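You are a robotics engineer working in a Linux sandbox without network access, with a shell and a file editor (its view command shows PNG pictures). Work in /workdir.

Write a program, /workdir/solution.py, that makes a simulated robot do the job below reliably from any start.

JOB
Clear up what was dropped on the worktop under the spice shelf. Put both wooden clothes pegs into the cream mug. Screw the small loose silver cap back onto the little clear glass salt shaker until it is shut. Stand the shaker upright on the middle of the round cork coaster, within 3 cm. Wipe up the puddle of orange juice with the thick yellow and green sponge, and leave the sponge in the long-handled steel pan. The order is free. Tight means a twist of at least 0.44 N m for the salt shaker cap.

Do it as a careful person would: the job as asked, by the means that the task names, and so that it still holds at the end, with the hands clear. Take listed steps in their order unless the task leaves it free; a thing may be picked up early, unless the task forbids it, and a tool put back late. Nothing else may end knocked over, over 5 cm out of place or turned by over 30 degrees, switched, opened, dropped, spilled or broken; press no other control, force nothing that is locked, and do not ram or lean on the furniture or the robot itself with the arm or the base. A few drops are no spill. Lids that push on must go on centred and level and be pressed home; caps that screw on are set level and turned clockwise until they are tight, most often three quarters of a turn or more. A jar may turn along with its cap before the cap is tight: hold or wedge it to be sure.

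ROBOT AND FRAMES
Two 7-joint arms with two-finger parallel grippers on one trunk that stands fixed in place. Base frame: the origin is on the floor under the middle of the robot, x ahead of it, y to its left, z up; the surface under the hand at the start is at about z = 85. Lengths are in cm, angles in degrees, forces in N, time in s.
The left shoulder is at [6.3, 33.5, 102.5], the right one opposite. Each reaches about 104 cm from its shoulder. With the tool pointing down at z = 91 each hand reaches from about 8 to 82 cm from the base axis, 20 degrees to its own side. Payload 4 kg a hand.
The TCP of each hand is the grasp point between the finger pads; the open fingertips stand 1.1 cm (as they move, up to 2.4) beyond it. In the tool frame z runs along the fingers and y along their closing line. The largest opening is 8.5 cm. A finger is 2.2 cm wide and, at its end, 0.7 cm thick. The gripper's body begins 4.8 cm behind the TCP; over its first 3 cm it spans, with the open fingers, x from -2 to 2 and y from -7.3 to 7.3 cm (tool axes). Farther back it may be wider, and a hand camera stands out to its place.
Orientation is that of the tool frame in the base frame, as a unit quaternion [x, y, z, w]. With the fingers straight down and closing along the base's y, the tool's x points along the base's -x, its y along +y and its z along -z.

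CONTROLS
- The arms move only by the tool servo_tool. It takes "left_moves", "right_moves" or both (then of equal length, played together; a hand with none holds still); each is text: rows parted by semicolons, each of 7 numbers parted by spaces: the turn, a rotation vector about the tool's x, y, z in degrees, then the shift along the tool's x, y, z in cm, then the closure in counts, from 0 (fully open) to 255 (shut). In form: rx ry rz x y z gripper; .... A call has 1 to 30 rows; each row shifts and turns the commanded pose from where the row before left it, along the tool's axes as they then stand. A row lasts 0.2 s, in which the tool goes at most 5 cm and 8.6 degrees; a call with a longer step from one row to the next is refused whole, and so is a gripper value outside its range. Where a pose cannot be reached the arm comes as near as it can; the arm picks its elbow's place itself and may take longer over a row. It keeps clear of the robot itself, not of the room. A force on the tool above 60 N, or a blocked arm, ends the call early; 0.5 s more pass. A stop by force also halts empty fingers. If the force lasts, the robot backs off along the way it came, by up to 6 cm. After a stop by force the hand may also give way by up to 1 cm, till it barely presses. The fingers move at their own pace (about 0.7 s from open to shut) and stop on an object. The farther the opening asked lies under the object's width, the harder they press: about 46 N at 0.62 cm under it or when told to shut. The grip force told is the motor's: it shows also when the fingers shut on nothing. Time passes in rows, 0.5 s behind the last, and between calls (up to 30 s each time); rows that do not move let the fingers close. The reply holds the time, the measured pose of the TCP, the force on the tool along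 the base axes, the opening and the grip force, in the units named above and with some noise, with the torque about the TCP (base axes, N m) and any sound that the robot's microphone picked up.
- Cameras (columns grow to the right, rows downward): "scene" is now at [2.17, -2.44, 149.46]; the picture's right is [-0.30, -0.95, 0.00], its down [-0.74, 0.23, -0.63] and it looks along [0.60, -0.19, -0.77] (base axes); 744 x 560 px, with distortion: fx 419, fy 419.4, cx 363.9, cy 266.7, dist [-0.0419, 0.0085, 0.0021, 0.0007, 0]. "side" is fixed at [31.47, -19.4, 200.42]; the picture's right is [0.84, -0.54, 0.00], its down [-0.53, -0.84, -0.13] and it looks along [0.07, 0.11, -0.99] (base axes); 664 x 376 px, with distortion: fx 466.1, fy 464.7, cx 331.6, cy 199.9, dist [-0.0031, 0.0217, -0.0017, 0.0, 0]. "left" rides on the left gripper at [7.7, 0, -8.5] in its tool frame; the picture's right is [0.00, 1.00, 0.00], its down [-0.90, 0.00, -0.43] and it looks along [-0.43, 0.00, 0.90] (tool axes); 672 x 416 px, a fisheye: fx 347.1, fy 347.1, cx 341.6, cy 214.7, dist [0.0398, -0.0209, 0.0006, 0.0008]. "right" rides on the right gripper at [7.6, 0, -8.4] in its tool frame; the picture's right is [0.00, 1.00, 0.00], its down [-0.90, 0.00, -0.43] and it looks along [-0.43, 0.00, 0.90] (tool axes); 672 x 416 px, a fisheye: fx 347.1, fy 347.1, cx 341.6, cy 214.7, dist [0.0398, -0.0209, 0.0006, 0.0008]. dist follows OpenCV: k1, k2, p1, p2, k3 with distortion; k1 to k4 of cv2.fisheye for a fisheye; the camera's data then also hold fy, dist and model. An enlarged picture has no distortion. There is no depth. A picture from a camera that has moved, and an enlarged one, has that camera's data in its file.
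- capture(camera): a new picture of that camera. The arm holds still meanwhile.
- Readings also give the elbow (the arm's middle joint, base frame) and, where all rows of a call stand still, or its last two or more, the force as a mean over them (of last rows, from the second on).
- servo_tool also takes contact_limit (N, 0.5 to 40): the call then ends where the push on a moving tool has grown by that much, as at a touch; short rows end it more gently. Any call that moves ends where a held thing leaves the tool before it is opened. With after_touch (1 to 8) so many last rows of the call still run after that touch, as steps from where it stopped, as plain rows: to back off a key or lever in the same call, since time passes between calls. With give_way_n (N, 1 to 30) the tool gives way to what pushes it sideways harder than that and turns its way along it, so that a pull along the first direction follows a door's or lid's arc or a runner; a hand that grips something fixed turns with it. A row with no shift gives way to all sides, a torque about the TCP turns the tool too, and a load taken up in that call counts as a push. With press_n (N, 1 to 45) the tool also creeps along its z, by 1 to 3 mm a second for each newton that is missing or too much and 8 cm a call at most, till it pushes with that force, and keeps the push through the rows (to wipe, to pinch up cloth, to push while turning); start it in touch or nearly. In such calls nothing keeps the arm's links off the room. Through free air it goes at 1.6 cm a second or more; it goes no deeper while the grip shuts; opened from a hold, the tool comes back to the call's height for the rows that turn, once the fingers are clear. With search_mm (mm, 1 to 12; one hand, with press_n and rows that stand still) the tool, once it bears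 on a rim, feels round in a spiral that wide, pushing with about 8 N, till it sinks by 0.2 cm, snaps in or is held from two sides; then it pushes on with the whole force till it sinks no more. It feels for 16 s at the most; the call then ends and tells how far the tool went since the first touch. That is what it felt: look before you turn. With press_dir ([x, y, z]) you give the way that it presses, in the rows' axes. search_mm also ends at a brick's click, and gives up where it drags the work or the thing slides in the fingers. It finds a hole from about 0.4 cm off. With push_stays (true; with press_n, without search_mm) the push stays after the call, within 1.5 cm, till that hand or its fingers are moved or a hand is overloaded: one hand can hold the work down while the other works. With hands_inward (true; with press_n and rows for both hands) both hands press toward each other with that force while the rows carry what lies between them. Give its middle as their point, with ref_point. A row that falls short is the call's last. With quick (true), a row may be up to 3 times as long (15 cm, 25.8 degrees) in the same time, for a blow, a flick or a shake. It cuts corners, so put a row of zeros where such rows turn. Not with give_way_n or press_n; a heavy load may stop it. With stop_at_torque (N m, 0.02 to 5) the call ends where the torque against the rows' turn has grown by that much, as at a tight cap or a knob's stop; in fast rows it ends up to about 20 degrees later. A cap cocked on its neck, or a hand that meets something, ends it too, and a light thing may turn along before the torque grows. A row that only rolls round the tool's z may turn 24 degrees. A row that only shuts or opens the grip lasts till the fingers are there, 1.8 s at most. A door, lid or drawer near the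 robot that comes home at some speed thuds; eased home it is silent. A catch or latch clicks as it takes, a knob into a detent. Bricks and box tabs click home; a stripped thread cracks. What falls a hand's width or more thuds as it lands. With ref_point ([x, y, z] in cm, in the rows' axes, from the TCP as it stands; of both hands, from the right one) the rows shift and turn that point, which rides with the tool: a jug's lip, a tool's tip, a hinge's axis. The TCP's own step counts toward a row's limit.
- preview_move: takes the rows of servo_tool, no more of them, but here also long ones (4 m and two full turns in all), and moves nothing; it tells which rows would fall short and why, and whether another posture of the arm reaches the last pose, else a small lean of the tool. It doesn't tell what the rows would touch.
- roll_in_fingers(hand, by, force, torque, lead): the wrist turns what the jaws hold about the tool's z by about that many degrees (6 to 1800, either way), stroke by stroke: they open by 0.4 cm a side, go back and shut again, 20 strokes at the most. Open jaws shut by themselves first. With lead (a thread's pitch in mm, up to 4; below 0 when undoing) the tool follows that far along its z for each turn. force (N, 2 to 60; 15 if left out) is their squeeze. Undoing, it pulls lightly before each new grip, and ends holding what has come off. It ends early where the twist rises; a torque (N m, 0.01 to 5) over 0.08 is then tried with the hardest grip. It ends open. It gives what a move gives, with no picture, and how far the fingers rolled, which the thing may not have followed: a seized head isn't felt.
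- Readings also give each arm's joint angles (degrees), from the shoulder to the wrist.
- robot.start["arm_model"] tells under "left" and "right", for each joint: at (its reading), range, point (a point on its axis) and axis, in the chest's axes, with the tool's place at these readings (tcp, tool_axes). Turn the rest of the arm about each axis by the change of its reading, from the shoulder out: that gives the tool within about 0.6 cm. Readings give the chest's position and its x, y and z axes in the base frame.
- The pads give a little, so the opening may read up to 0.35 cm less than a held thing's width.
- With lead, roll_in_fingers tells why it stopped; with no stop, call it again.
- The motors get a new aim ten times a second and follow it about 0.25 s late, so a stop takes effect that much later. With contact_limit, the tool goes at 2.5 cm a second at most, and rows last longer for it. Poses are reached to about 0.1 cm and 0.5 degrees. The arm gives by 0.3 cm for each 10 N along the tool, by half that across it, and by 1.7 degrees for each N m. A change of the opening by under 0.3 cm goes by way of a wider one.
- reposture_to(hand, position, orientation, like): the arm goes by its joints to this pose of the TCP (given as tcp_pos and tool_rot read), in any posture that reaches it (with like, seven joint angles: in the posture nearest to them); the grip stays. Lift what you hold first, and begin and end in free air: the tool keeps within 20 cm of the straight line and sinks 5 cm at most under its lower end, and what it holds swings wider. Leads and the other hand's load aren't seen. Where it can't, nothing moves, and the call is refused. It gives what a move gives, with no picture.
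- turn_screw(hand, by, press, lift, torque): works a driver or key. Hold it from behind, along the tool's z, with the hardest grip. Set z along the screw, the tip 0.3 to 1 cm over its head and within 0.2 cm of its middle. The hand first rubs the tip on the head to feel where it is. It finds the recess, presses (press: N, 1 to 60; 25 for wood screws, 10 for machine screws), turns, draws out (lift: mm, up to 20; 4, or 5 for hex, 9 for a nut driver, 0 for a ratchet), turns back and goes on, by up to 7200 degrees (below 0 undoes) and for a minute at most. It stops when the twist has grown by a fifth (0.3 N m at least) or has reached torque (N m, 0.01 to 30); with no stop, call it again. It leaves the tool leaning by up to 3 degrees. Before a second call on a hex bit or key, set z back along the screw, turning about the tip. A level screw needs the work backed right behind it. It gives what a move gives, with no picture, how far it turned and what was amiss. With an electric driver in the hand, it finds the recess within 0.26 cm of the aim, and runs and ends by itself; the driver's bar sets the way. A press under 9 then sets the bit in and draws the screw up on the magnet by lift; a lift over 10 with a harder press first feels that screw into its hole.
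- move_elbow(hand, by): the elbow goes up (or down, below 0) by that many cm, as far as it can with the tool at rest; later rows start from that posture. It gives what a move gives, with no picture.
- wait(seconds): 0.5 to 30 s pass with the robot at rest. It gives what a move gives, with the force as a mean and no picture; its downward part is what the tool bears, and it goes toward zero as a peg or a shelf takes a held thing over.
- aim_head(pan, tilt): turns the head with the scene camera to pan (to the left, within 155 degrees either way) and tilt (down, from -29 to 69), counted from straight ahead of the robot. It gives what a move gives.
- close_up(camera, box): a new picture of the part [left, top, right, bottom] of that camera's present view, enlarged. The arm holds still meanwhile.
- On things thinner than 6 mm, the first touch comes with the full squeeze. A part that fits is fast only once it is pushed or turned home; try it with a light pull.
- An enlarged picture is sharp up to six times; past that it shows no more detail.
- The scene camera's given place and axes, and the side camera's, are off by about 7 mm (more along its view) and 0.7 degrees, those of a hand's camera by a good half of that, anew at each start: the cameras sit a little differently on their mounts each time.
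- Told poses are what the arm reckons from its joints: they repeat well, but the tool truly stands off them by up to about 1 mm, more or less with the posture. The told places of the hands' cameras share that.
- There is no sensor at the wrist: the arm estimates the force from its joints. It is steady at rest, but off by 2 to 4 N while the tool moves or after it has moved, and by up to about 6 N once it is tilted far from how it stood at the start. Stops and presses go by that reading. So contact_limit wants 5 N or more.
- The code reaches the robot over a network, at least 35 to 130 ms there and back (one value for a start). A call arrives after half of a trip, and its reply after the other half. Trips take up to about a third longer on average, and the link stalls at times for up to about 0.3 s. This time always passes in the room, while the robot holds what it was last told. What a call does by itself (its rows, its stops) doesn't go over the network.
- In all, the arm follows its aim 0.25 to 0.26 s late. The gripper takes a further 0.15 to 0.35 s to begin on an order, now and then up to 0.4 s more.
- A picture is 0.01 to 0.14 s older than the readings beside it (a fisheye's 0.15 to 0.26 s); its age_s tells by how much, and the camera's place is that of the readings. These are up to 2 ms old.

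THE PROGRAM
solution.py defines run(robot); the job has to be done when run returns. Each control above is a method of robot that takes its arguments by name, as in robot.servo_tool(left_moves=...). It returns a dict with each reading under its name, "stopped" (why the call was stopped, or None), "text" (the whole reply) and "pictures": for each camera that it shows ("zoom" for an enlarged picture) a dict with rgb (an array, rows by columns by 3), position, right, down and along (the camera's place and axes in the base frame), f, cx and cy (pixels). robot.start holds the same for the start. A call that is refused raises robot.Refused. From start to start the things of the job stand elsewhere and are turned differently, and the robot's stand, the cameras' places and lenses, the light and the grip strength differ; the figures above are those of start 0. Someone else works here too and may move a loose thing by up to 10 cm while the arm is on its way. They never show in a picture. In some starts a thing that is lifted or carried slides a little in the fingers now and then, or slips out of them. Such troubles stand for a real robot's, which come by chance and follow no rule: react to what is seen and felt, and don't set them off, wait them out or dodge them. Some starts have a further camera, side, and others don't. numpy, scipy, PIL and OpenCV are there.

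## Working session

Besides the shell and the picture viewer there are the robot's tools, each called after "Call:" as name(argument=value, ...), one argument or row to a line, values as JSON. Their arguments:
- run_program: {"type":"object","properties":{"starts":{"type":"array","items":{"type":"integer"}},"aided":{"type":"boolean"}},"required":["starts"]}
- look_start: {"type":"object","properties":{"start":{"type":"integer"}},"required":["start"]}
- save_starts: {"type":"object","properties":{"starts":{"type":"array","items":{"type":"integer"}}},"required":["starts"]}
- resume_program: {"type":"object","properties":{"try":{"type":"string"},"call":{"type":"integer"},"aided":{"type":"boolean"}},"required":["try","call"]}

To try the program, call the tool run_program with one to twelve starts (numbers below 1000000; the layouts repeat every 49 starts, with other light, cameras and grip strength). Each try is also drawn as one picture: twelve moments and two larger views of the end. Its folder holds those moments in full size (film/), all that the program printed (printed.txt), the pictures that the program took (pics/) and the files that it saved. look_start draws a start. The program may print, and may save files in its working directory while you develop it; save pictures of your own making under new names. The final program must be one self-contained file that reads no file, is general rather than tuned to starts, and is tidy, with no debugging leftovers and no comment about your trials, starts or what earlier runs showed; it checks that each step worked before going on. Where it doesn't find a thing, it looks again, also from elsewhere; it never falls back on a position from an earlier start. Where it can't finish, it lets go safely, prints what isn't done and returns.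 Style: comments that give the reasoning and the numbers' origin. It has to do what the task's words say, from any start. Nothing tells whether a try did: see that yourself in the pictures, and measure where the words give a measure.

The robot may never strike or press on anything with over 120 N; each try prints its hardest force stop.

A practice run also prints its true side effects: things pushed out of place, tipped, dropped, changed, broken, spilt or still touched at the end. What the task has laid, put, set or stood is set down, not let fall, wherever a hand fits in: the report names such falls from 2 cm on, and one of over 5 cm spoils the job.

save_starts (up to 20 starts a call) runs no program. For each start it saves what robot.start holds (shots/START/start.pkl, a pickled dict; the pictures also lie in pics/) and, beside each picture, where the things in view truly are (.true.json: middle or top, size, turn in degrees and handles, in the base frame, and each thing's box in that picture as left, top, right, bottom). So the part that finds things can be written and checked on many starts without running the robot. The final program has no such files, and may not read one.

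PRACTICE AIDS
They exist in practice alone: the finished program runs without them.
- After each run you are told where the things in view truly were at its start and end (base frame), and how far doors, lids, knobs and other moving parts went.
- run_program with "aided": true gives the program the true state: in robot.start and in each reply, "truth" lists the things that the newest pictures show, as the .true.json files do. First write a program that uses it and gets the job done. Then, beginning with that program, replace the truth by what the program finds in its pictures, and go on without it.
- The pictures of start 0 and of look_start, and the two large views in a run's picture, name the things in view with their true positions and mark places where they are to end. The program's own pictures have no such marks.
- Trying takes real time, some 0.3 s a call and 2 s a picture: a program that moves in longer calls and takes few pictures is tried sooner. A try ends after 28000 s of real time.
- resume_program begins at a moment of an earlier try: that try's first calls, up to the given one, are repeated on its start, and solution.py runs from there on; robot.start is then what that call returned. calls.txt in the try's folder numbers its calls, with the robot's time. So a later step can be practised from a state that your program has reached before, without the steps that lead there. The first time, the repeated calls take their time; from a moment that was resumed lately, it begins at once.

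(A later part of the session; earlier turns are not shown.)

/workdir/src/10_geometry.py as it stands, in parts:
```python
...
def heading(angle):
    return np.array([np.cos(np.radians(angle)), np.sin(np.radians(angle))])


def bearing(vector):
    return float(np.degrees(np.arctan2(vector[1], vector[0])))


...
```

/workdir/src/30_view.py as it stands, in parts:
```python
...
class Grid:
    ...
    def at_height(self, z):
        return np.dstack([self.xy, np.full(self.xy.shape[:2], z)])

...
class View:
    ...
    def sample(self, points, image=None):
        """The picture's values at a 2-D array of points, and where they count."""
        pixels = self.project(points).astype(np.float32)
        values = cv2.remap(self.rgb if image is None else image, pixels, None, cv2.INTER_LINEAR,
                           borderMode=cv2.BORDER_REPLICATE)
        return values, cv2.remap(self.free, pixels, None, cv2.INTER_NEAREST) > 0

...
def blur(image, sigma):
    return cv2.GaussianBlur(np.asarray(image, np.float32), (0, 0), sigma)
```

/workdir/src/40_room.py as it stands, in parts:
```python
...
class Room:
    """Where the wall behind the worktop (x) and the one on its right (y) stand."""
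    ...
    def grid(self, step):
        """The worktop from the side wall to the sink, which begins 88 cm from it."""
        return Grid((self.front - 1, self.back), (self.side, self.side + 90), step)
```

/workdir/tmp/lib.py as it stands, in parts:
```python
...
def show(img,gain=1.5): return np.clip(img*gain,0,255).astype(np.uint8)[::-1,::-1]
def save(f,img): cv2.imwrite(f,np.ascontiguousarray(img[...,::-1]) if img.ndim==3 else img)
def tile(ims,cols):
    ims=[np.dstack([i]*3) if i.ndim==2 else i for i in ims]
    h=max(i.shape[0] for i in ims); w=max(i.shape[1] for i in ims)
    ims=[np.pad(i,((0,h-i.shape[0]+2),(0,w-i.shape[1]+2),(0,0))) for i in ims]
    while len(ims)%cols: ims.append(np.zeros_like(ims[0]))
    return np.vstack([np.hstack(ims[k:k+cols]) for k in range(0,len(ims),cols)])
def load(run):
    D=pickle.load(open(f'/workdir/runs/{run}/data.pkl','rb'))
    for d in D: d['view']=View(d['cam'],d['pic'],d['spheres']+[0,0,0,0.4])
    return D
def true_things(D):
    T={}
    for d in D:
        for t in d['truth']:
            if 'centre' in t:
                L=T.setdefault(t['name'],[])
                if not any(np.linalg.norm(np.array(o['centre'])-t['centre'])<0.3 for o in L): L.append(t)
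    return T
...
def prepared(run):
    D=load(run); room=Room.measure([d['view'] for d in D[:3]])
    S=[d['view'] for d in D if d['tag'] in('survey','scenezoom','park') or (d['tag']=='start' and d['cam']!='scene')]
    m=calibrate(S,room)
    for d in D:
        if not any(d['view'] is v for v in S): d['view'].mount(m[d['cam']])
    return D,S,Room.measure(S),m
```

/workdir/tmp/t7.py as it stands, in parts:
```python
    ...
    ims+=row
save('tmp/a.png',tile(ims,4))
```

Call:
run_program(
  starts=[3,4,10,12,16,22,25,26],
  aided=true,
)

```text
start 3: the program ran to its end; ended at 69 s after 59 calls; force stops 0; side effects: sponge was laid on the spill, not wiped over it; picture: runs/012_start3/film.png
truly, at the start (base frame, cm): clothes peg middle [36.4, 2.3, 85.5], turned -46.0 degrees; mug middle [56.6, 22.4, 89.7], turned 66.0 degrees; clothes peg middle [48.7, -22.6, 85.5], turned 115.0 degrees; salt shaker middle [24.8, 3.3, 88.9], turned -154.0 degrees; coaster top [36.1, -30.0, 85.6], turned 106.0 degrees; sponge middle [35.1, -9.7, 86.6]; milk pan middle [68.9, -29.4, 89.9], turned 4.0 degrees; salt shaker cap middle [31.3, 10.0, 85.7], turned -90.0 degrees; clothes peg leg middle [37.4, 2.3, 85.5], turned to -0.0 degrees (shut 0.0, open 11.0); scouring pad middle [29.3, 23.0, 85.5], turned -2.0 degrees; coaster middle [36.1, -30.0, 85.3], turned 106.0 degrees; clothes peg leg middle [47.8, -22.2, 85.5], turned to -0.0 degrees (shut 0.0, open 11.0); spice jar middle [68.7, -16.0, 137.2], turned -90.0 degrees; lid middle [69.8, -14.0, 105.1], turned -90.0 degrees; spice jar middle [69.7, -25.0, 137.2], turned -50.0 degrees; jar lid middle [68.7, -16.0, 141.4], turned -90.0 degrees
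truly, at the end (base frame, cm): clothes peg middle [36.4, 2.3, 85.5], turned -46.0 degrees; mug middle [56.6, 22.4, 89.7], turned 66.0 degrees; clothes peg middle [48.7, -22.6, 85.5], turned 115.0 degrees; salt shaker middle [24.8, 3.3, 88.9], turned -154.0 degrees; coaster top [36.1, -30.0, 85.6], turned 106.0 degrees; sponge middle [35.1, -9.7, 86.6]; milk pan middle [68.9, -29.4, 89.9], turned 4.0 degrees; coaster middle [36.1, -30.0, 85.3], turned 106.0 degrees; clothes peg leg middle [47.8, -22.2, 85.5], turned to -0.0 degrees (shut 0.0, open 11.0); tap spout middle [70.0, 61.3, 112.2], turned to 0.0 degrees (shut 0.0, open 60.0); scouring pad middle [29.3, 23.0, 85.5], turned -2.0 degrees; lid middle [69.8, -14.0, 105.1], turned -90.0 degrees; spice jar middle [69.7, -25.0, 137.2], turned -50.0 degrees; spice bottle middle [69.7, 33.0, 139.0], turned -110.0 degrees; tea tin middle [71.7, -39.0, 139.6], turned -82.0 degrees; long life milk carton middle [69.8, -14.0, 95.1], turned -90.0 degrees
truly, parts that move: clothes peg leg turns from 0 (shut) to 11 (open) degrees: -0 at the start, -0 to -0 on the way, -0 at the end; clothes peg leg turns from 0 (shut) to 11 (open) degrees: -0 at the start, -0 to -0 on the way, -0 at the end; tap spout turns from 0 (shut) to 60 (open) degrees: 0 at the start, 0 to 0 on the way, 0 at the end; clothes peg leg turns from 0 (shut) to 11 (open) degrees: -0 at the start, -0 to -0 on the way, -0 at the end; sink unit cupboard drawer slides from 0 (shut) to 475 (open) mm: 0 at the start, 0 to 0 on the way, 0 at the end; tap lever turns from 0 (shut) to 40 (open) degrees: 0 at the start, 0 to 0 on the way, 0 at the end
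Room(back=85.75, side=-53.75)
done 68.8 103.90740776062012

start 4: the program ran to its end; ended at 72 s after 59 calls; force stops 0; side effects: sponge was laid on the spill, not wiped over it; picture: runs/012_start4/film.png
truly, at the start (base frame, cm): clothes peg middle [57.8, 7.6, 85.5], turned -80.0 degrees; mug middle [52.5, 21.6, 89.7], turned 158.0 degrees; clothes peg middle [54.0, 4.2, 85.5], turned -107.0 degrees; salt shaker middle [46.3, 10.2, 88.9], turned -128.0 degrees; coaster top [32.6, -28.7, 85.6], turned 12.0 degrees; sponge middle [52.2, -19.6, 86.6]; milk pan middle [74.8, -42.6, 89.9], turned -11.0 degrees; salt shaker cap middle [37.6, 10.0, 85.7], turned -90.0 degrees; scouring pad middle [35.6, 23.0, 85.5], turned -2.0 degrees; coaster middle [32.6, -28.7, 85.3], turned 12.0 degrees; clothes peg leg middle [54.4, 3.3, 85.5], turned to -0.0 degrees (shut 0.0, open 11.0); clothes peg leg middle [58.5, 7.1, 85.5], turned to -0.0 degrees (shut 0.0, open 11.0); spice jar middle [73.7, -16.0, 137.2], turned -90.0 degrees; jar lid middle [73.7, -16.0, 141.4], turned -90.0 degrees; spice jar middle [74.7, -25.0, 137.2], turned -50.0 degrees
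truly, at the end (base frame, cm): clothes peg middle [57.8, 7.6, 85.5], turned -80.0 degrees; mug middle [52.5, 21.6, 89.7], turned 158.0 degrees; clothes peg middle [54.0, 4.2, 85.5], turned -107.0 degrees; salt shaker middle [46.3, 10.2, 88.9], turned -128.0 degrees; coaster top [32.6, -28.7, 85.6], turned 12.0 degrees; sponge middle [52.2, -19.6, 86.6]; milk pan middle [74.8, -42.6, 89.9], turned -11.0 degrees; coaster middle [32.6, -28.7, 85.3], turned 12.0 degrees; scouring pad middle [35.6, 23.0, 85.5], turned -2.0 degrees; tap spout middle [75.0, 61.3, 112.2], turned to 0.0 degrees (shut 0.0, open 60.0); lid middle [76.1, -14.0, 105.1], turned -90.0 degrees; salt shaker cap middle [37.6, 10.0, 85.7], turned -90.0 degrees; spice bottle middle [74.7, 33.0, 139.0], turned -110.0 degrees; spice jar middle [74.7, -25.0, 137.2], turned -50.0 degrees; tea tin middle [76.7, -39.0, 139.6], turned -82.0 degrees; jar lid middle [74.7, -25.0, 141.4], turned -50.0 degrees
truly, parts that move: clothes peg leg turns from 0 (shut) to 11 (open) degrees: -0 at the start, -0 to -0 on the way, -0 at the end; clothes peg leg turns from 0 (shut) to 11 (open) degrees: -0 at the start, -0 to -0 on the way, -0 at the end; tap spout turns from 0 (shut) to 60 (open) degrees: 0 at the start, 0 to 0 on the way, 0 at the end; sink unit cupboard drawer slides from 0 (shut) to 475 (open) mm: 0 at the start, 0 to 0 on the way, 0 at the end; clothes peg leg turns from 0 (shut) to 11 (open) degrees: -0 at the start, -0 to -0 on the way, -0 at the end
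Room(back=89.75, side=-54.75)
done 71.9 112.8609893321991

start 10: the program ran to its end; ended at 81 s after 58 calls; force stops 0; side effects: sponge was laid on the spill, not wiped over it; picture: runs/012_start10/film.png
truly, at the start (base frame, cm): clothes peg middle [69.0, 12.4, 85.5], turned 142.0 degrees; mug middle [56.3, 12.3, 89.7], turned 12.0 degrees; clothes peg middle [69.8, -23.3, 85.5], turned -66.0 degrees; salt shaker middle [27.1, -25.8, 88.9], turned 55.0 degrees; coaster top [47.3, -50.8, 85.6], turned -25.0 degrees; sponge middle [34.5, -10.9, 86.6]; milk pan middle [73.1, -43.3, 89.9], turned 39.0 degrees; salt shaker cap middle [39.0, 1.4, 85.7], turned -90.0 degrees; lid middle [77.5, 10.0, 111.7], turned -90.0 degrees; scouring pad middle [37.0, 14.4, 85.5], turned -2.0 degrees; spice bottle middle [69.7, -2.0, 139.0], turned -74.0 degrees; spice bottle middle [70.9, 5.5, 139.0], turned -83.0 degrees; spice bottle middle [69.7, 13.0, 139.0], turned -92.0 degrees; spice bottle middle [70.9, -9.5, 139.0], turned -65.0 degrees; sunflower oil bottle middle [77.5, 10.0, 98.6], turned -90.0 degrees; clothes peg leg middle [68.1, 12.3, 85.5], turned to -0.0 degrees (shut 0.0, open 11.0)
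truly, at the end (base frame, cm): clothes peg middle [69.0, 12.4, 85.5], turned 142.0 degrees; mug middle [56.3, 12.3, 89.7], turned 12.0 degrees; clothes peg middle [69.8, -23.3, 85.5], turned -66.0 degrees; salt shaker middle [27.1, -25.8, 88.9], turned 55.0 degrees; coaster top [47.3, -50.8, 85.6], turned -25.0 degrees; sponge middle [34.5, -10.9, 86.6]; milk pan middle [73.1, -43.3, 89.9], turned 39.0 degrees; tap spout middle [70.0, 56.3, 112.2], turned to 0.0 degrees (shut 0.0, open 60.0); coaster middle [47.3, -50.8, 85.3], turned -25.0 degrees; spice jar middle [69.7, -30.0, 137.2], turned -50.0 degrees; scouring pad middle [37.0, 14.4, 85.5], turned -2.0 degrees; spice jar middle [68.7, -21.0, 137.2], turned -90.0 degrees; lid middle [77.5, -22.6, 105.1], turned -90.0 degrees; jar lid middle [69.7, -30.0, 141.4], turned -50.0 degrees; spice bottle middle [69.7, 28.0, 139.0], turned -110.0 degrees; tap lever middle [77.8, 50.3, 92.2], turned to 0.0 degrees (shut 0.0, open 40.0)
truly, parts that move: clothes peg leg turns from 0 (shut) to 11 (open) degrees: -0 at the start, -0 to -0 on the way, -0 at the end; tap spout turns from 0 (shut) to 60 (open) degrees: 0 at the start, 0 to 0 on the way, 0 at the end; tap lever turns from 0 (shut) to 40 (open) degrees: 0 at the start, 0 to 0 on the way, 0 at the end; sink unit cupboard drawer slides from 0 (shut) to 475 (open) mm: 0 at the start, 0 to 0 on the way, 0 at the end; clothes peg leg turns from 0 (shut) to 11 (open) degrees: -0 at the start, -0 to -0 on the way, -0 at the end; clothes peg leg turns from 0 (shut) to 11 (open) degrees: -0 at the start, -0 to -0 on the way, -0 at the end
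Room(back=85.25, side=-60.25)
cannot hover clothes peg [ 69.8 -23.3  85.5]
done 80.5 109.79748606681824

start 12: the program ran to its end; ended at 82 s after 60 calls; force stops 0; side effects: sponge was laid on the spill, not wiped over it; picture: runs/012_start12/film.png
truly, at the start (base frame, cm): clothes peg middle [58.7, 14.5, 85.5], turned 62.0 degrees; mug middle [47.3, 1.6, 89.7], turned -132.0 degrees; clothes peg middle [25.5, -27.7, 85.5], turned 131.0 degrees; salt shaker middle [26.1, -18.0, 88.9], turned -87.0 degrees; coaster top [51.3, -18.2, 85.6], turned -39.0 degrees; sponge middle [40.0, -36.7, 86.6]; milk pan middle [62.4, -44.1, 89.9], turned -45.0 degrees; clothes peg leg middle [24.5, -27.5, 85.5], turned to -0.0 degrees (shut 0.0, open 11.0); tap spout middle [70.0, 56.3, 112.2], turned to 0.0 degrees (shut 0.0, open 60.0); coaster middle [51.3, -18.2, 85.3], turned -39.0 degrees; lid middle [70.9, -19.0, 105.1], turned -90.0 degrees; spice jar middle [68.7, -21.0, 137.2], turned -90.0 degrees; spice jar middle [69.7, -30.0, 137.2], turned -50.0 degrees; jar lid middle [68.7, -21.0, 141.4], turned -90.0 degrees; jar lid middle [69.7, -30.0, 141.4], turned -50.0 degrees; long life milk carton middle [70.9, -19.0, 95.1], turned -90.0 degrees
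truly, at the end (base frame, cm): clothes peg middle [58.7, 14.5, 85.5], turned 62.0 degrees; mug middle [47.3, 1.6, 89.7], turned -132.0 degrees; clothes peg middle [25.5, -27.7, 85.5], turned 131.0 degrees; salt shaker middle [26.1, -18.0, 88.9], turned -87.0 degrees; coaster top [51.3, -18.2, 85.6], turned -39.0 degrees; sponge middle [40.0, -36.7, 86.6]; milk pan middle [62.4, -44.1, 89.9], turned -45.0 degrees; clothes peg leg middle [24.5, -27.5, 85.5], turned to -0.0 degrees (shut 0.0, open 11.0); coaster middle [51.3, -18.2, 85.3], turned -39.0 degrees; lid middle [70.9, -19.0, 105.1], turned -90.0 degrees; spice jar middle [69.7, -30.0, 137.2], turned -50.0 degrees; scouring pad middle [30.4, 18.0, 85.5], turned -2.0 degrees; long life milk carton middle [70.9, -19.0, 95.1], turned -90.0 degrees; spice jar middle [68.7, -21.0, 137.2], turned -90.0 degrees; jar lid middle [69.7, -30.0, 141.4], turned -50.0 degrees; tea tin middle [71.7, -44.0, 139.6], turned -82.0 degrees
truly, parts that move: clothes peg leg turns from 0 (shut) to 11 (open) degrees: -0 at the start, -0 to -0 on the way, -0 at the end; tap spout turns from 0 (shut) to 60 (open) degrees: 0 at the start, 0 to 0 on the way, 0 at the end; tap lever turns from 0 (shut) to 40 (open) degrees: 0 at the start, 0 to 0 on the way, 0 at the end; clothes peg leg turns from 0 (shut) to 11 (open) degrees: -0 at the start, -0 to -0 on the way, -0 at the end; sink unit cupboard drawer slides from 0 (shut) to 475 (open) mm: 0 at the start, 0 to 0 on the way, 0 at the end; clothes peg leg turns from 0 (shut) to 11 (open) degrees: -0 at the start, -0 to -0 on the way, -0 at the end
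Room(back=85.0, side=-59.25)
done 82.0 115.36032843589783

start 16: the program ran to its end; ended at 76 s after 61 calls; force stops 0; side effects: sponge was laid on the spill, not wiped over it; picture: runs/012_start16/film.png
truly, at the start (base frame, cm): clothes peg middle [51.2, 2.6, 85.5], turned 71.0 degrees; mug middle [66.4, 13.6, 89.7], turned 159.0 degrees; clothes peg middle [72.6, -16.6, 85.5], turned -148.0 degrees; salt shaker middle [60.4, -22.4, 88.9], turned -81.0 degrees; coaster top [39.2, -19.1, 85.6], turned 49.0 degrees; sponge middle [52.0, -17.0, 86.6]; milk pan middle [70.9, -44.1, 89.9], turned -21.0 degrees; salt shaker cap middle [44.0, 1.6, 85.7], turned -90.0 degrees; scouring pad middle [42.0, 14.6, 85.5], turned -2.0 degrees; coaster middle [39.2, -19.1, 85.3], turned 49.0 degrees; clothes peg leg middle [50.9, 3.5, 85.5], turned to -0.0 degrees (shut 0.0, open 11.0); spice jar middle [73.7, -21.0, 137.2], turned -90.0 degrees; spice jar middle [74.7, -30.0, 137.2], turned -50.0 degrees; jar lid middle [73.7, -21.0, 141.4], turned -90.0 degrees; jar lid middle [74.7, -30.0, 141.4], turned -50.0 degrees; spice bottle middle [75.9, -9.5, 139.0], turned -65.0 degrees
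truly, at the end (base frame, cm): clothes peg middle [51.2, 2.6, 85.5], turned 71.0 degrees; mug middle [66.4, 13.6, 89.7], turned 159.0 degrees; clothes peg middle [72.6, -16.6, 85.5], turned -148.0 degrees; salt shaker middle [60.4, -22.4, 88.9], turned -81.0 degrees; coaster top [39.2, -19.1, 85.6], turned 49.0 degrees; sponge middle [52.0, -17.0, 86.6]; milk pan middle [70.9, -44.1, 89.9], turned -21.0 degrees; coaster middle [39.2, -19.1, 85.3], turned 49.0 degrees; tap spout middle [75.0, 56.3, 112.2], turned to 0.0 degrees (shut 0.0, open 60.0); scouring pad middle [42.0, 14.6, 85.5], turned -2.0 degrees; spice jar middle [74.7, -30.0, 137.2], turned -50.0 degrees; spice jar middle [73.7, -21.0, 137.2], turned -90.0 degrees; sink unit cupboard drawer middle [52.4, -24.2, 72.8], slid to 0.0 (shut 0.0, open 47.5); spice bottle middle [74.7, 28.0, 139.0], turned -110.0 degrees; jar lid middle [74.7, -30.0, 141.4], turned -50.0 degrees; lid middle [82.5, -22.4, 105.1], turned -90.0 degrees
truly, parts that move: clothes peg leg turns from 0 (shut) to 11 (open) degrees: -0 at the start, -0 to -0 on the way, -0 at the end; tap spout turns from 0 (shut) to 60 (open) degrees: 0 at the start, 0 to 0 on the way, 0 at the end; sink unit cupboard drawer slides from 0 (shut) to 475 (open) mm: 0 at the start, 0 to 0 on the way, 0 at the end; clothes peg leg turns from 0 (shut) to 11 (open) degrees: -0 at the start, -0 to -0 on the way, -0 at the end; clothes peg leg turns from 0 (shut) to 11 (open) degrees: -0 at the start, -0 to -0 on the way, -0 at the end
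Room(back=90.0, side=-60.0)
done 76.4 105.49258065223694

start 22: the program ran to its end; ended at 77 s after 59 calls; force stops 0; side effects: sponge was laid on the spill, not wiped over it; picture: runs/012_start22/film.png
truly, at the start (base frame, cm): clothes peg middle [56.1, -13.6, 85.5], turned 137.0 degrees; mug middle [44.0, -3.6, 89.7], turned -12.0 degrees; clothes peg middle [62.0, -22.7, 85.5], turned 2.0 degrees; salt shaker middle [31.7, -29.5, 88.9], turned 139.0 degrees; coaster top [36.2, -45.9, 85.6], turned 129.0 degrees; sponge middle [33.7, -16.3, 86.6]; milk pan middle [67.7, -35.2, 89.9], turned 10.0 degrees; salt shaker cap middle [32.5, 5.0, 85.7], turned -90.0 degrees; clothes peg leg middle [55.2, -13.5, 85.5], turned to -0.0 degrees (shut 0.0, open 11.0); scouring pad middle [30.5, 18.0, 85.5], turned -2.0 degrees; coaster middle [36.2, -45.9, 85.3], turned 129.0 degrees; lid middle [71.0, -19.0, 105.1], turned -90.0 degrees; spice jar middle [69.7, -30.0, 137.2], turned -50.0 degrees; lid middle [77.5, 10.0, 111.7], turned -90.0 degrees; tea tin middle [71.7, -44.0, 139.6], turned -82.0 degrees; spice bottle middle [70.9, -9.5, 139.0], turned -65.0 degrees
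truly, at the end (base frame, cm): clothes peg middle [56.1, -13.6, 85.5], turned 137.0 degrees; mug middle [48.7, 3.0, 89.7], turned -5.0 degrees; clothes peg middle [62.0, -22.7, 85.5], turned 2.0 degrees; salt shaker middle [31.7, -29.5, 88.9], turned 139.0 degrees; coaster top [36.2, -45.9, 85.6], turned 129.0 degrees; sponge middle [33.7, -16.3, 86.6]; milk pan middle [67.7, -35.2, 89.9], turned 10.0 degrees; coaster middle [36.2, -45.9, 85.3], turned 129.0 degrees; tap spout middle [70.0, 56.3, 112.2], turned to 0.0 degrees (shut 0.0, open 60.0); lid middle [71.0, -19.0, 105.1], turned -90.0 degrees; clothes peg leg middle [62.7, -22.1, 85.5], turned to -0.0 degrees (shut 0.0, open 11.0); spice jar middle [69.7, -30.0, 137.2], turned -50.0 degrees; clothes peg leg middle [55.2, -13.5, 85.5], turned to -0.0 degrees (shut 0.0, open 11.0); scouring pad middle [30.5, 18.0, 85.5], turned -2.0 degrees; long life milk carton middle [71.0, -19.0, 95.1], turned -90.0 degrees; spice jar middle [68.7, -21.0, 137.2], turned -90.0 degrees
truly, parts that move: clothes peg leg turns from 0 (shut) to 11 (open) degrees: -0 at the start, -0 to -0 on the way, -0 at the end; tap spout turns from 0 (shut) to 60 (open) degrees: 0 at the start, 0 to 0 on the way, 0 at the end; tap lever turns from 0 (shut) to 40 (open) degrees: 0 at the start, 0 to 0 on the way, 0 at the end; clothes peg leg turns from 0 (shut) to 11 (open) degrees: -0 at the start, -0 to -0 on the way, -0 at the end; clothes peg leg turns from 0 (shut) to 11 (open) degrees: -0 at the start, -0 to -0 on the way, -0 at the end; sink unit cupboard drawer slides from 0 (shut) to 475 (open) mm: 0 at the start, 0 to 0 on the way, 0 at the end
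Room(back=85.25, side=-59.75)
MOVED mug [44.0, -3.6, 89.7] [48.7, 3.0, 89.7] t 66.3 [56.41, -13.51, 93.85] [40.98, -35.99, 113.0]
done 76.6 108.43007779121399

start 25: the program ran to its end; ended at 81 s after 61 calls; force stops 0; side effects: sponge was laid on the spill, not wiped over it; picture: runs/012_start25/film.png
truly, at the start (base frame, cm): clothes peg middle [59.8, 0.2, 85.5], turned 62.0 degrees; mug middle [80.2, 22.8, 89.7], turned -26.0 degrees; clothes peg middle [49.7, -29.2, 85.5], turned 178.0 degrees; salt shaker middle [61.9, -14.5, 88.9], turned -106.0 degrees; coaster top [47.6, -37.6, 85.6], turned -175.0 degrees; sponge middle [43.7, -3.6, 86.6]; milk pan middle [75.0, -44.3, 89.9], turned -71.0 degrees; salt shaker cap middle [45.8, 5.0, 85.7], turned -90.0 degrees; clothes peg leg middle [49.0, -29.8, 85.5], turned to -0.0 degrees (shut 0.0, open 11.0); scouring pad middle [43.8, 18.0, 85.5], turned -2.0 degrees; coaster middle [47.6, -37.6, 85.3], turned -175.0 degrees; clothes peg leg middle [59.6, 1.1, 85.5], turned to -0.0 degrees (shut 0.0, open 11.0)
truly, at the end (base frame, cm): clothes peg middle [59.8, 0.2, 85.5], turned 62.0 degrees; mug middle [80.2, 22.8, 89.7], turned -26.0 degrees; clothes peg middle [49.7, -29.2, 85.5], turned 178.0 degrees; salt shaker middle [61.9, -14.5, 88.9], turned -106.0 degrees; coaster top [47.6, -37.6, 85.6], turned -175.0 degrees; sponge middle [43.7, -3.6, 86.6]; milk pan middle [75.0, -44.3, 89.9], turned -71.0 degrees; coaster middle [47.6, -37.6, 85.3], turned -175.0 degrees; clothes peg leg middle [49.0, -29.8, 85.5], turned to -0.0 degrees (shut 0.0, open 11.0); scouring pad middle [43.8, 18.0, 85.5], turned -2.0 degrees; tap spout middle [85.0, 56.3, 112.2], turned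 to 0.0 degrees (shut 0.0, open 60.0)
truly, parts that move: clothes peg leg turns from 0 (shut) to 11 (open) degrees: -0 at the start, -0 to -0 on the way, -0 at the end; clothes peg leg turns from 0 (shut) to 11 (open) degrees: -0 at the start, -0 to -0 on the way, -0 at the end; clothes peg leg turns from 0 (shut) to 11 (open) degrees: -0 at the start, -0 to -0 on the way, -0 at the end; tap spout turns from 0 (shut) to 60 (open) degrees: 0 at the start, 0 to 0 on the way, 0 at the end; sink unit cupboard drawer slides from 0 (shut) to 475 (open) mm: 0 at the start, 0 to 0 on the way, 0 at the end; tap lever turns from 0 (shut) to 40 (open) degrees: 0 at the start, 0 to 0 on the way, 0 at the end
Room(back=97.5, side=-59.25)
done 81.0 107.97403359413147

start 26: the program ran to its end; ended at 74 s after 58 calls; force stops 0; side effects: sponge was laid on the spill, not wiped over it; picture: runs/012_start26/film.png
truly, at the start (base frame, cm): clothes peg middle [47.7, 5.5, 85.5], turned -105.0 degrees; mug middle [53.8, 17.6, 89.7], turned -159.0 degrees; clothes peg middle [57.6, -18.6, 85.5], turned -91.0 degrees; salt shaker middle [57.6, -9.2, 88.9], turned -154.0 degrees; coaster top [40.8, -27.1, 85.6], turned -160.0 degrees; sponge middle [35.4, -12.1, 86.6]; milk pan middle [72.8, -43.3, 89.9], turned -129.0 degrees; coaster middle [40.8, -27.1, 85.3], turned -160.0 degrees; salt shaker cap middle [39.0, 7.7, 85.7], turned -90.0 degrees; scouring pad middle [37.0, 20.7, 85.5], turned -2.0 degrees; clothes peg leg middle [48.1, 4.7, 85.5], turned to -0.0 degrees (shut 0.0, open 11.0); clothes peg leg middle [58.2, -19.3, 85.5], turned to -0.0 degrees (shut 0.0, open 11.0); spice jar middle [68.7, -16.0, 137.2], turned -90.0 degrees;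 spice jar middle [69.7, -25.0, 137.2], turned -50.0 degrees; jar lid middle [68.7, -16.0, 141.4], turned -90.0 degrees; jar lid middle [69.7, -25.0, 141.4], turned -50.0 degrees
truly, at the end (base frame, cm): clothes peg middle [47.7, 5.5, 85.5], turned -105.0 degrees; mug middle [53.8, 17.6, 89.7], turned -159.0 degrees; clothes peg middle [57.6, -18.6, 85.5], turned -91.0 degrees; salt shaker middle [57.6, -9.2, 88.9], turned -154.0 degrees; coaster top [40.8, -27.1, 85.6], turned -160.0 degrees; sponge middle [35.4, -12.1, 86.6]; milk pan middle [72.8, -43.3, 89.9], turned -129.0 degrees; coaster middle [40.8, -27.1, 85.3], turned -160.0 degrees; tap spout middle [70.0, 61.3, 112.2], turned to 0.0 degrees (shut 0.0, open 60.0); scouring pad middle [37.0, 20.7, 85.5], turned -2.0 degrees; clothes peg leg middle [58.2, -19.3, 85.5], turned to -0.0 degrees (shut 0.0, open 11.0); spice jar middle [69.7, -25.0, 137.2], turned -50.0 degrees; spice bottle middle [69.7, 33.0, 139.0], turned -110.0 degrees; tea tin middle [71.7, -39.0, 139.6], turned -82.0 degrees; jar lid middle [69.7, -25.0, 141.4], turned -50.0 degrees; spice jar middle [68.7, -16.0, 137.2], turned -90.0 degrees
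truly, parts that move: clothes peg leg turns from 0 (shut) to 11 (open) degrees: -0 at the start, -0 to -0 on the way, -0 at the end; clothes peg leg turns from 0 (shut) to 11 (open) degrees: -0 at the start, -0 to -0 on the way, -0 at the end; tap spout turns from 0 (shut) to 60 (open) degrees: 0 at the start, 0 to 0 on the way, 0 at the end; clothes peg leg turns from 0 (shut) to 11 (open) degrees: -0 at the start, -0 to -0 on the way, -0 at the end; sink unit cupboard drawer slides from 0 (shut) to 475 (open) mm: 0 at the start, 0 to 0 on the way, 0 at the end; tap lever turns from 0 (shut) to 40 (open) degrees: 0 at the start, 0 to 0 on the way, 0 at the end
Room(back=85.5, side=-54.75)
cannot hover milk pan [ 77.51990293 -37.47140529  89.9       ]
done 74.2 112.74590635299683
```

```bash
cd /workdir; cat >> tmp/lib.py <<'E'
RUNS=sorted(os.path.basename(os.path.dirname(f)) for f in glob.glob('/workdir/runs/01[12]*/data.pkl'))
def cached(run):
    D=load(run); f=f'/workdir/runs/{run}/cal.pkl'
    if not os.path.exists(f):
        D,S,room,m=prepared(run); pickle.dump(([(d['view'].position,d['view'].axes) for d in D],room.back,room.side),open(f,'wb'))
    P,b,s=pickle.load(open(f,'rb'))
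    for d,(p,a) in zip(D,P): d['view'].position,d['view'].axes=p,a
    return D,Room(b,s)
def centres(T):
    o={}
    for n,k in(('cap','salt shaker cap'),('coaster','coaster'),('mug','mug'),('pan','milk pan'),('shaker','salt shaker'),('sponge','sponge')):
        t=T[k][0]; c=np.array(t['centre'][:2])
        if n=='mug': c=c-1.9*heading(t['yaw'])
        if n=='pan': c=c-7.3*heading(t['yaw'])
        o[n]=(c,t.get('yaw',0) if n!='sponge' else bearing(np.array(t['corners'][1])-t['corners'][0]))
    return o
np.set_printoptions(precision=2,suppress=True,linewidth=170)
E
cat > tmp/t8.py <<'E'
from lib import *
import matplotlib; matplotlib.use('Agg'); import matplotlib.pyplot as plt
st={}
for run in RUNS:
    D,room=cached(run); T=true_things(D); C=centres(T); print(run,room,end='; ')
    g=room.grid(0.5)
    for d in D:
        if d['tag'] not in('survey','scenezoom'): continue
        v=d['view']; im,ok=v.sample(g.at_height(85)); L=np.log(im+4); med=np.median(L[ok],0)
        def add(n,P):
            im,ok=v.sample(np.array(P,float)[None]); f=np.log(im[ok]+4)-med
            if len(f): st.setdefault(n,[]).append(np.c_[f[:,0]-f[:,1],f[:,1]-f[:,2],f.mean(1)])
        ring=lambda c,r,z:[np.r_[c+r*heading(a),z] for a in range(0,360,30)]
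        add('cap',ring(C['cap'][0],1.2,86.3)); add('coaster',ring(C['coaster'][0],3,85.6)); add('mugrim',ring(C['mug'][0],3.7,94.5)); add('mugin',ring(C['mug'][0],2,94.5)); add('sponge',ring(C['sponge'][0],2,88.2))
        add('pan',ring(C['pan'][0],4,92))
        add('puddle',ring(np.array([room.back-22.3,room.side+54]),1,85))
        for t in T['clothes peg']: add('peg',[np.r_[np.array(t['centre'][:2])+a*heading(t['yaw'])+0.2*heading(t['yaw']+90)*0,86] for a in(-2.5,-1.5,1.5,2.5)])
        add('marble',np.c_[np.random.uniform(room.front+2,room.front+35,60),np.random.uniform(room.side+2,room.side+62,60),np.full(60,85)])
fig,ax=plt.subplots(1,2,figsize=(17,8))
for n in ['marble']+[k for k in st if k!='marble']:
    f=np.vstack(st[n]); print('\n',n,np.percentile(f,[10,50,90],axis=0).T.ravel(),end='')
    for a,k in zip(ax,(1,2)): a.scatter(f[:,0],f[:,k],s=3,label=n,c='k' if n=='marble' else None)
ax[0].legend(markerscale=4); ax[0].grid(); ax[1].grid(); ax[0].set_xlim(-.9,.9);ax[1].set_xlim(-.9,.9); plt.tight_layout(); plt.savefig('tmp/a.png',dpi=80)
E
python3 tmp/t8.py 2>&1 | tail -20
```

```text
Traceback (most recent call last):
  File "/workdir/tmp/t8.py", line 2, in <module>
    import matplotlib; matplotlib.use('Agg'); import matplotlib.pyplot as plt
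    ^^^^^^^^^^^^^^^^^
ModuleNotFoundError: No module named 'matplotlib'
```

```bash
cd /workdir; python3 - <<'E'
s=open('tmp/t8.py').read()
s=s.replace("import matplotlib; matplotlib.use('Agg'); import matplotlib.pyplot as plt\n","")
s=s[:s.index("fig,ax")]+'''
im=np.full((700,1500,3),255,np.uint8); cols=[(0,0,0),(255,0,0),(0,160,0),(0,0,255),(0,200,200),(200,0,200),(130,130,130),(255,150,0),(120,60,0)]
for k in (0,1):
    for v in np.arange(-1,1,.2): cv2.line(im,(int(750*k+375+v*375),0),(int(750*k+375+v*375),700),(220,220,220) if abs(v)>.01 else (120,120,120))
    for v in np.arange(-1,2.5,.5): cv2.line(im,(0,int(500-v*250)),(1500,int(500-v*250)),(220,220,220) if abs(v)>.01 else (120,120,120))
for j,n in enumerate(['marble']+[k for k in st if k!='marble']):
    f=np.vstack(st[n]); print('\\n',n,np.percentile(f,[10,50,90],axis=0).T.ravel(),end='')
    cv2.putText(im,n,(5,20+20*j),0,0.6,cols[j],2)
    for k in (0,1):
        for p in f: cv2.circle(im,(int(750*k+375+p[0]*375),int(500-p[1+k]*250)),1,cols[j],-1)
save('tmp/a.png',im)
'''
open('tmp/t8.py','w').write(s)
E
python3 tmp/t8.py 2>&1 | tail -20
```

```text
011_start0 Room(back=85.25, side=-54.75); 011_start20 Room(back=85.0, side=-49.5); 011_start9 Room(back=85.0, side=-59.5); 012_start10 Room(back=85.0, side=-59.75); 012_start12 Room(back=85.0, side=-59.5); 012_start16 Room(back=89.75, side=-59.75); 012_start22 Room(back=85.0, side=-59.75); 012_start25 Room(back=100.0, side=-59.75); 012_start26 Room(back=85.25, side=-54.5); 012_start3 Room(back=85.25, side=-54.5); 012_start4 Room(back=89.75, side=-54.5); 
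 marble [-0.06  0.01  0.11 -0.09 -0.    0.18 -0.4   0.04  0.64]
 coaster [0.25 0.28 0.33 0.27 0.31 0.36 0.21 0.61 0.87]
 sponge [-0.54 -0.46 -0.36  0.22  0.3   0.35 -0.06  0.13  0.26]
 pan [ 0.03  0.05  0.09 -0.06 -0.04  0.   -0.39  0.17  0.8 ]
 cap [-0.01  0.02  0.06 -0.1  -0.06 -0.02  0.18  0.89  1.47]
 peg [ 0.14  0.18  0.28  0.15  0.2   0.37 -1.01  0.38  1.08]
 mugrim [0.04 0.07 0.1  0.03 0.07 0.13 0.43 1.05 1.32]
 mugin [ 0.06  0.11  0.14  0.08  0.17  0.27 -0.43  0.38  0.89]
 puddle [0.4  0.43 0.45 0.46 0.52 0.57 0.29 0.38 0.47]
```

View /workdir/tmp/a.png

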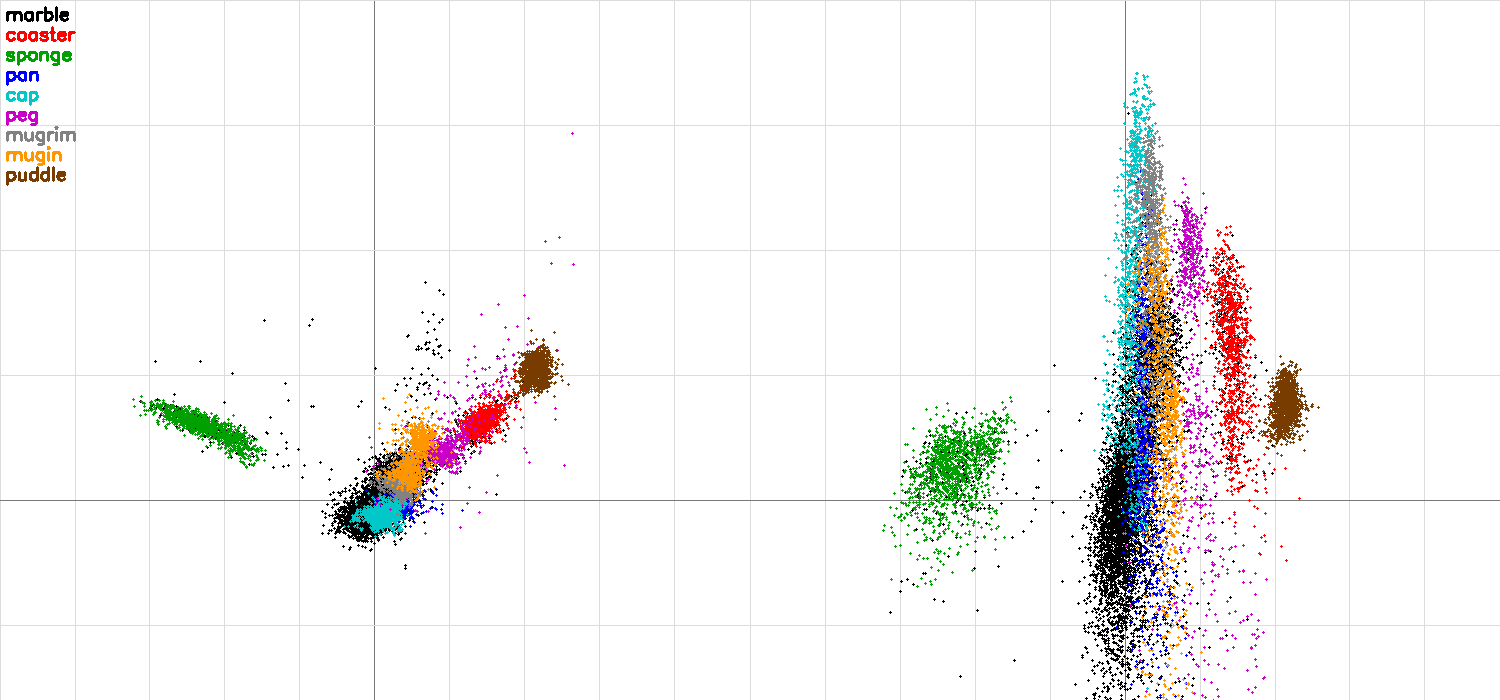

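```bash
cd /workdir; cat > tmp/t9.py <<'E'
from lib import *
def tone(v,room):
    im,ok=v.sample(room.grid(0.5).at_height(85)); L=np.log(v.rgb+4)-np.median(np.log(im[ok]+4),0)
    v.tone=np.dstack([L[...,0]-L[...,1],L[...,1]-L[...,2],L.mean(2)]).astype(np.float32)
def cons(S,g,z):
    P=g.at_height(z); st=[]
    for v in S:
        im,ok=v.sample(P,v.tone); im[~ok]=np.inf; st.append(im)
    st=np.sort(np.array(st),0); n=np.isfinite(st).sum(0)
    return np.nan_to_num((np.take_along_axis(st,((n-1)//2)[None],0)[0]+np.take_along_axis(st,(n//2)[None],0)[0])/2,posinf=0),n[...,0]
ims=[]
for run in sys.argv[1:]:
    D,room=cached(run); S=[d['view'] for d in D if d['tag'] in('survey','scenezoom')]
    for v in S: tone(v,room)
    g=room.grid(0.17); t=time.time(); c,n=cons(S,g,86); print(time.time()-t,np.percentile(n,[1,10,50]))
    L=np.dstack([c[...,2]+(2*c[...,0]+c[...,1])/3,c[...,2]+(c[...,1]-c[...,0])/3,c[...,2]-(c[...,0]+2*c[...,1])/3])
    ims.append(show(np.exp(L)*70,1)); ims.append(show(128+800*blur(c[...,0]-.5*c[...,1],.7),1))
    c,n=cons(S,g,92); L=np.dstack([c[...,2]+(2*c[...,0]+c[...,1])/3,c[...,2]+(c[...,1]-c[...,0])/3,c[...,2]-(c[...,0]+2*c[...,1])/3]); ims.append(show(np.exp(L)*70,1))
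save('tmp/a.png',tile(ims,3))
E
python3 tmp/t9.py 012_start10 012_start4 012_start25
```

```text
0.4296267032623291 [3. 5. 7.]
0.3222391605377197 [3. 5. 8.]
0.31141233444213867 [3. 5. 8.]
```

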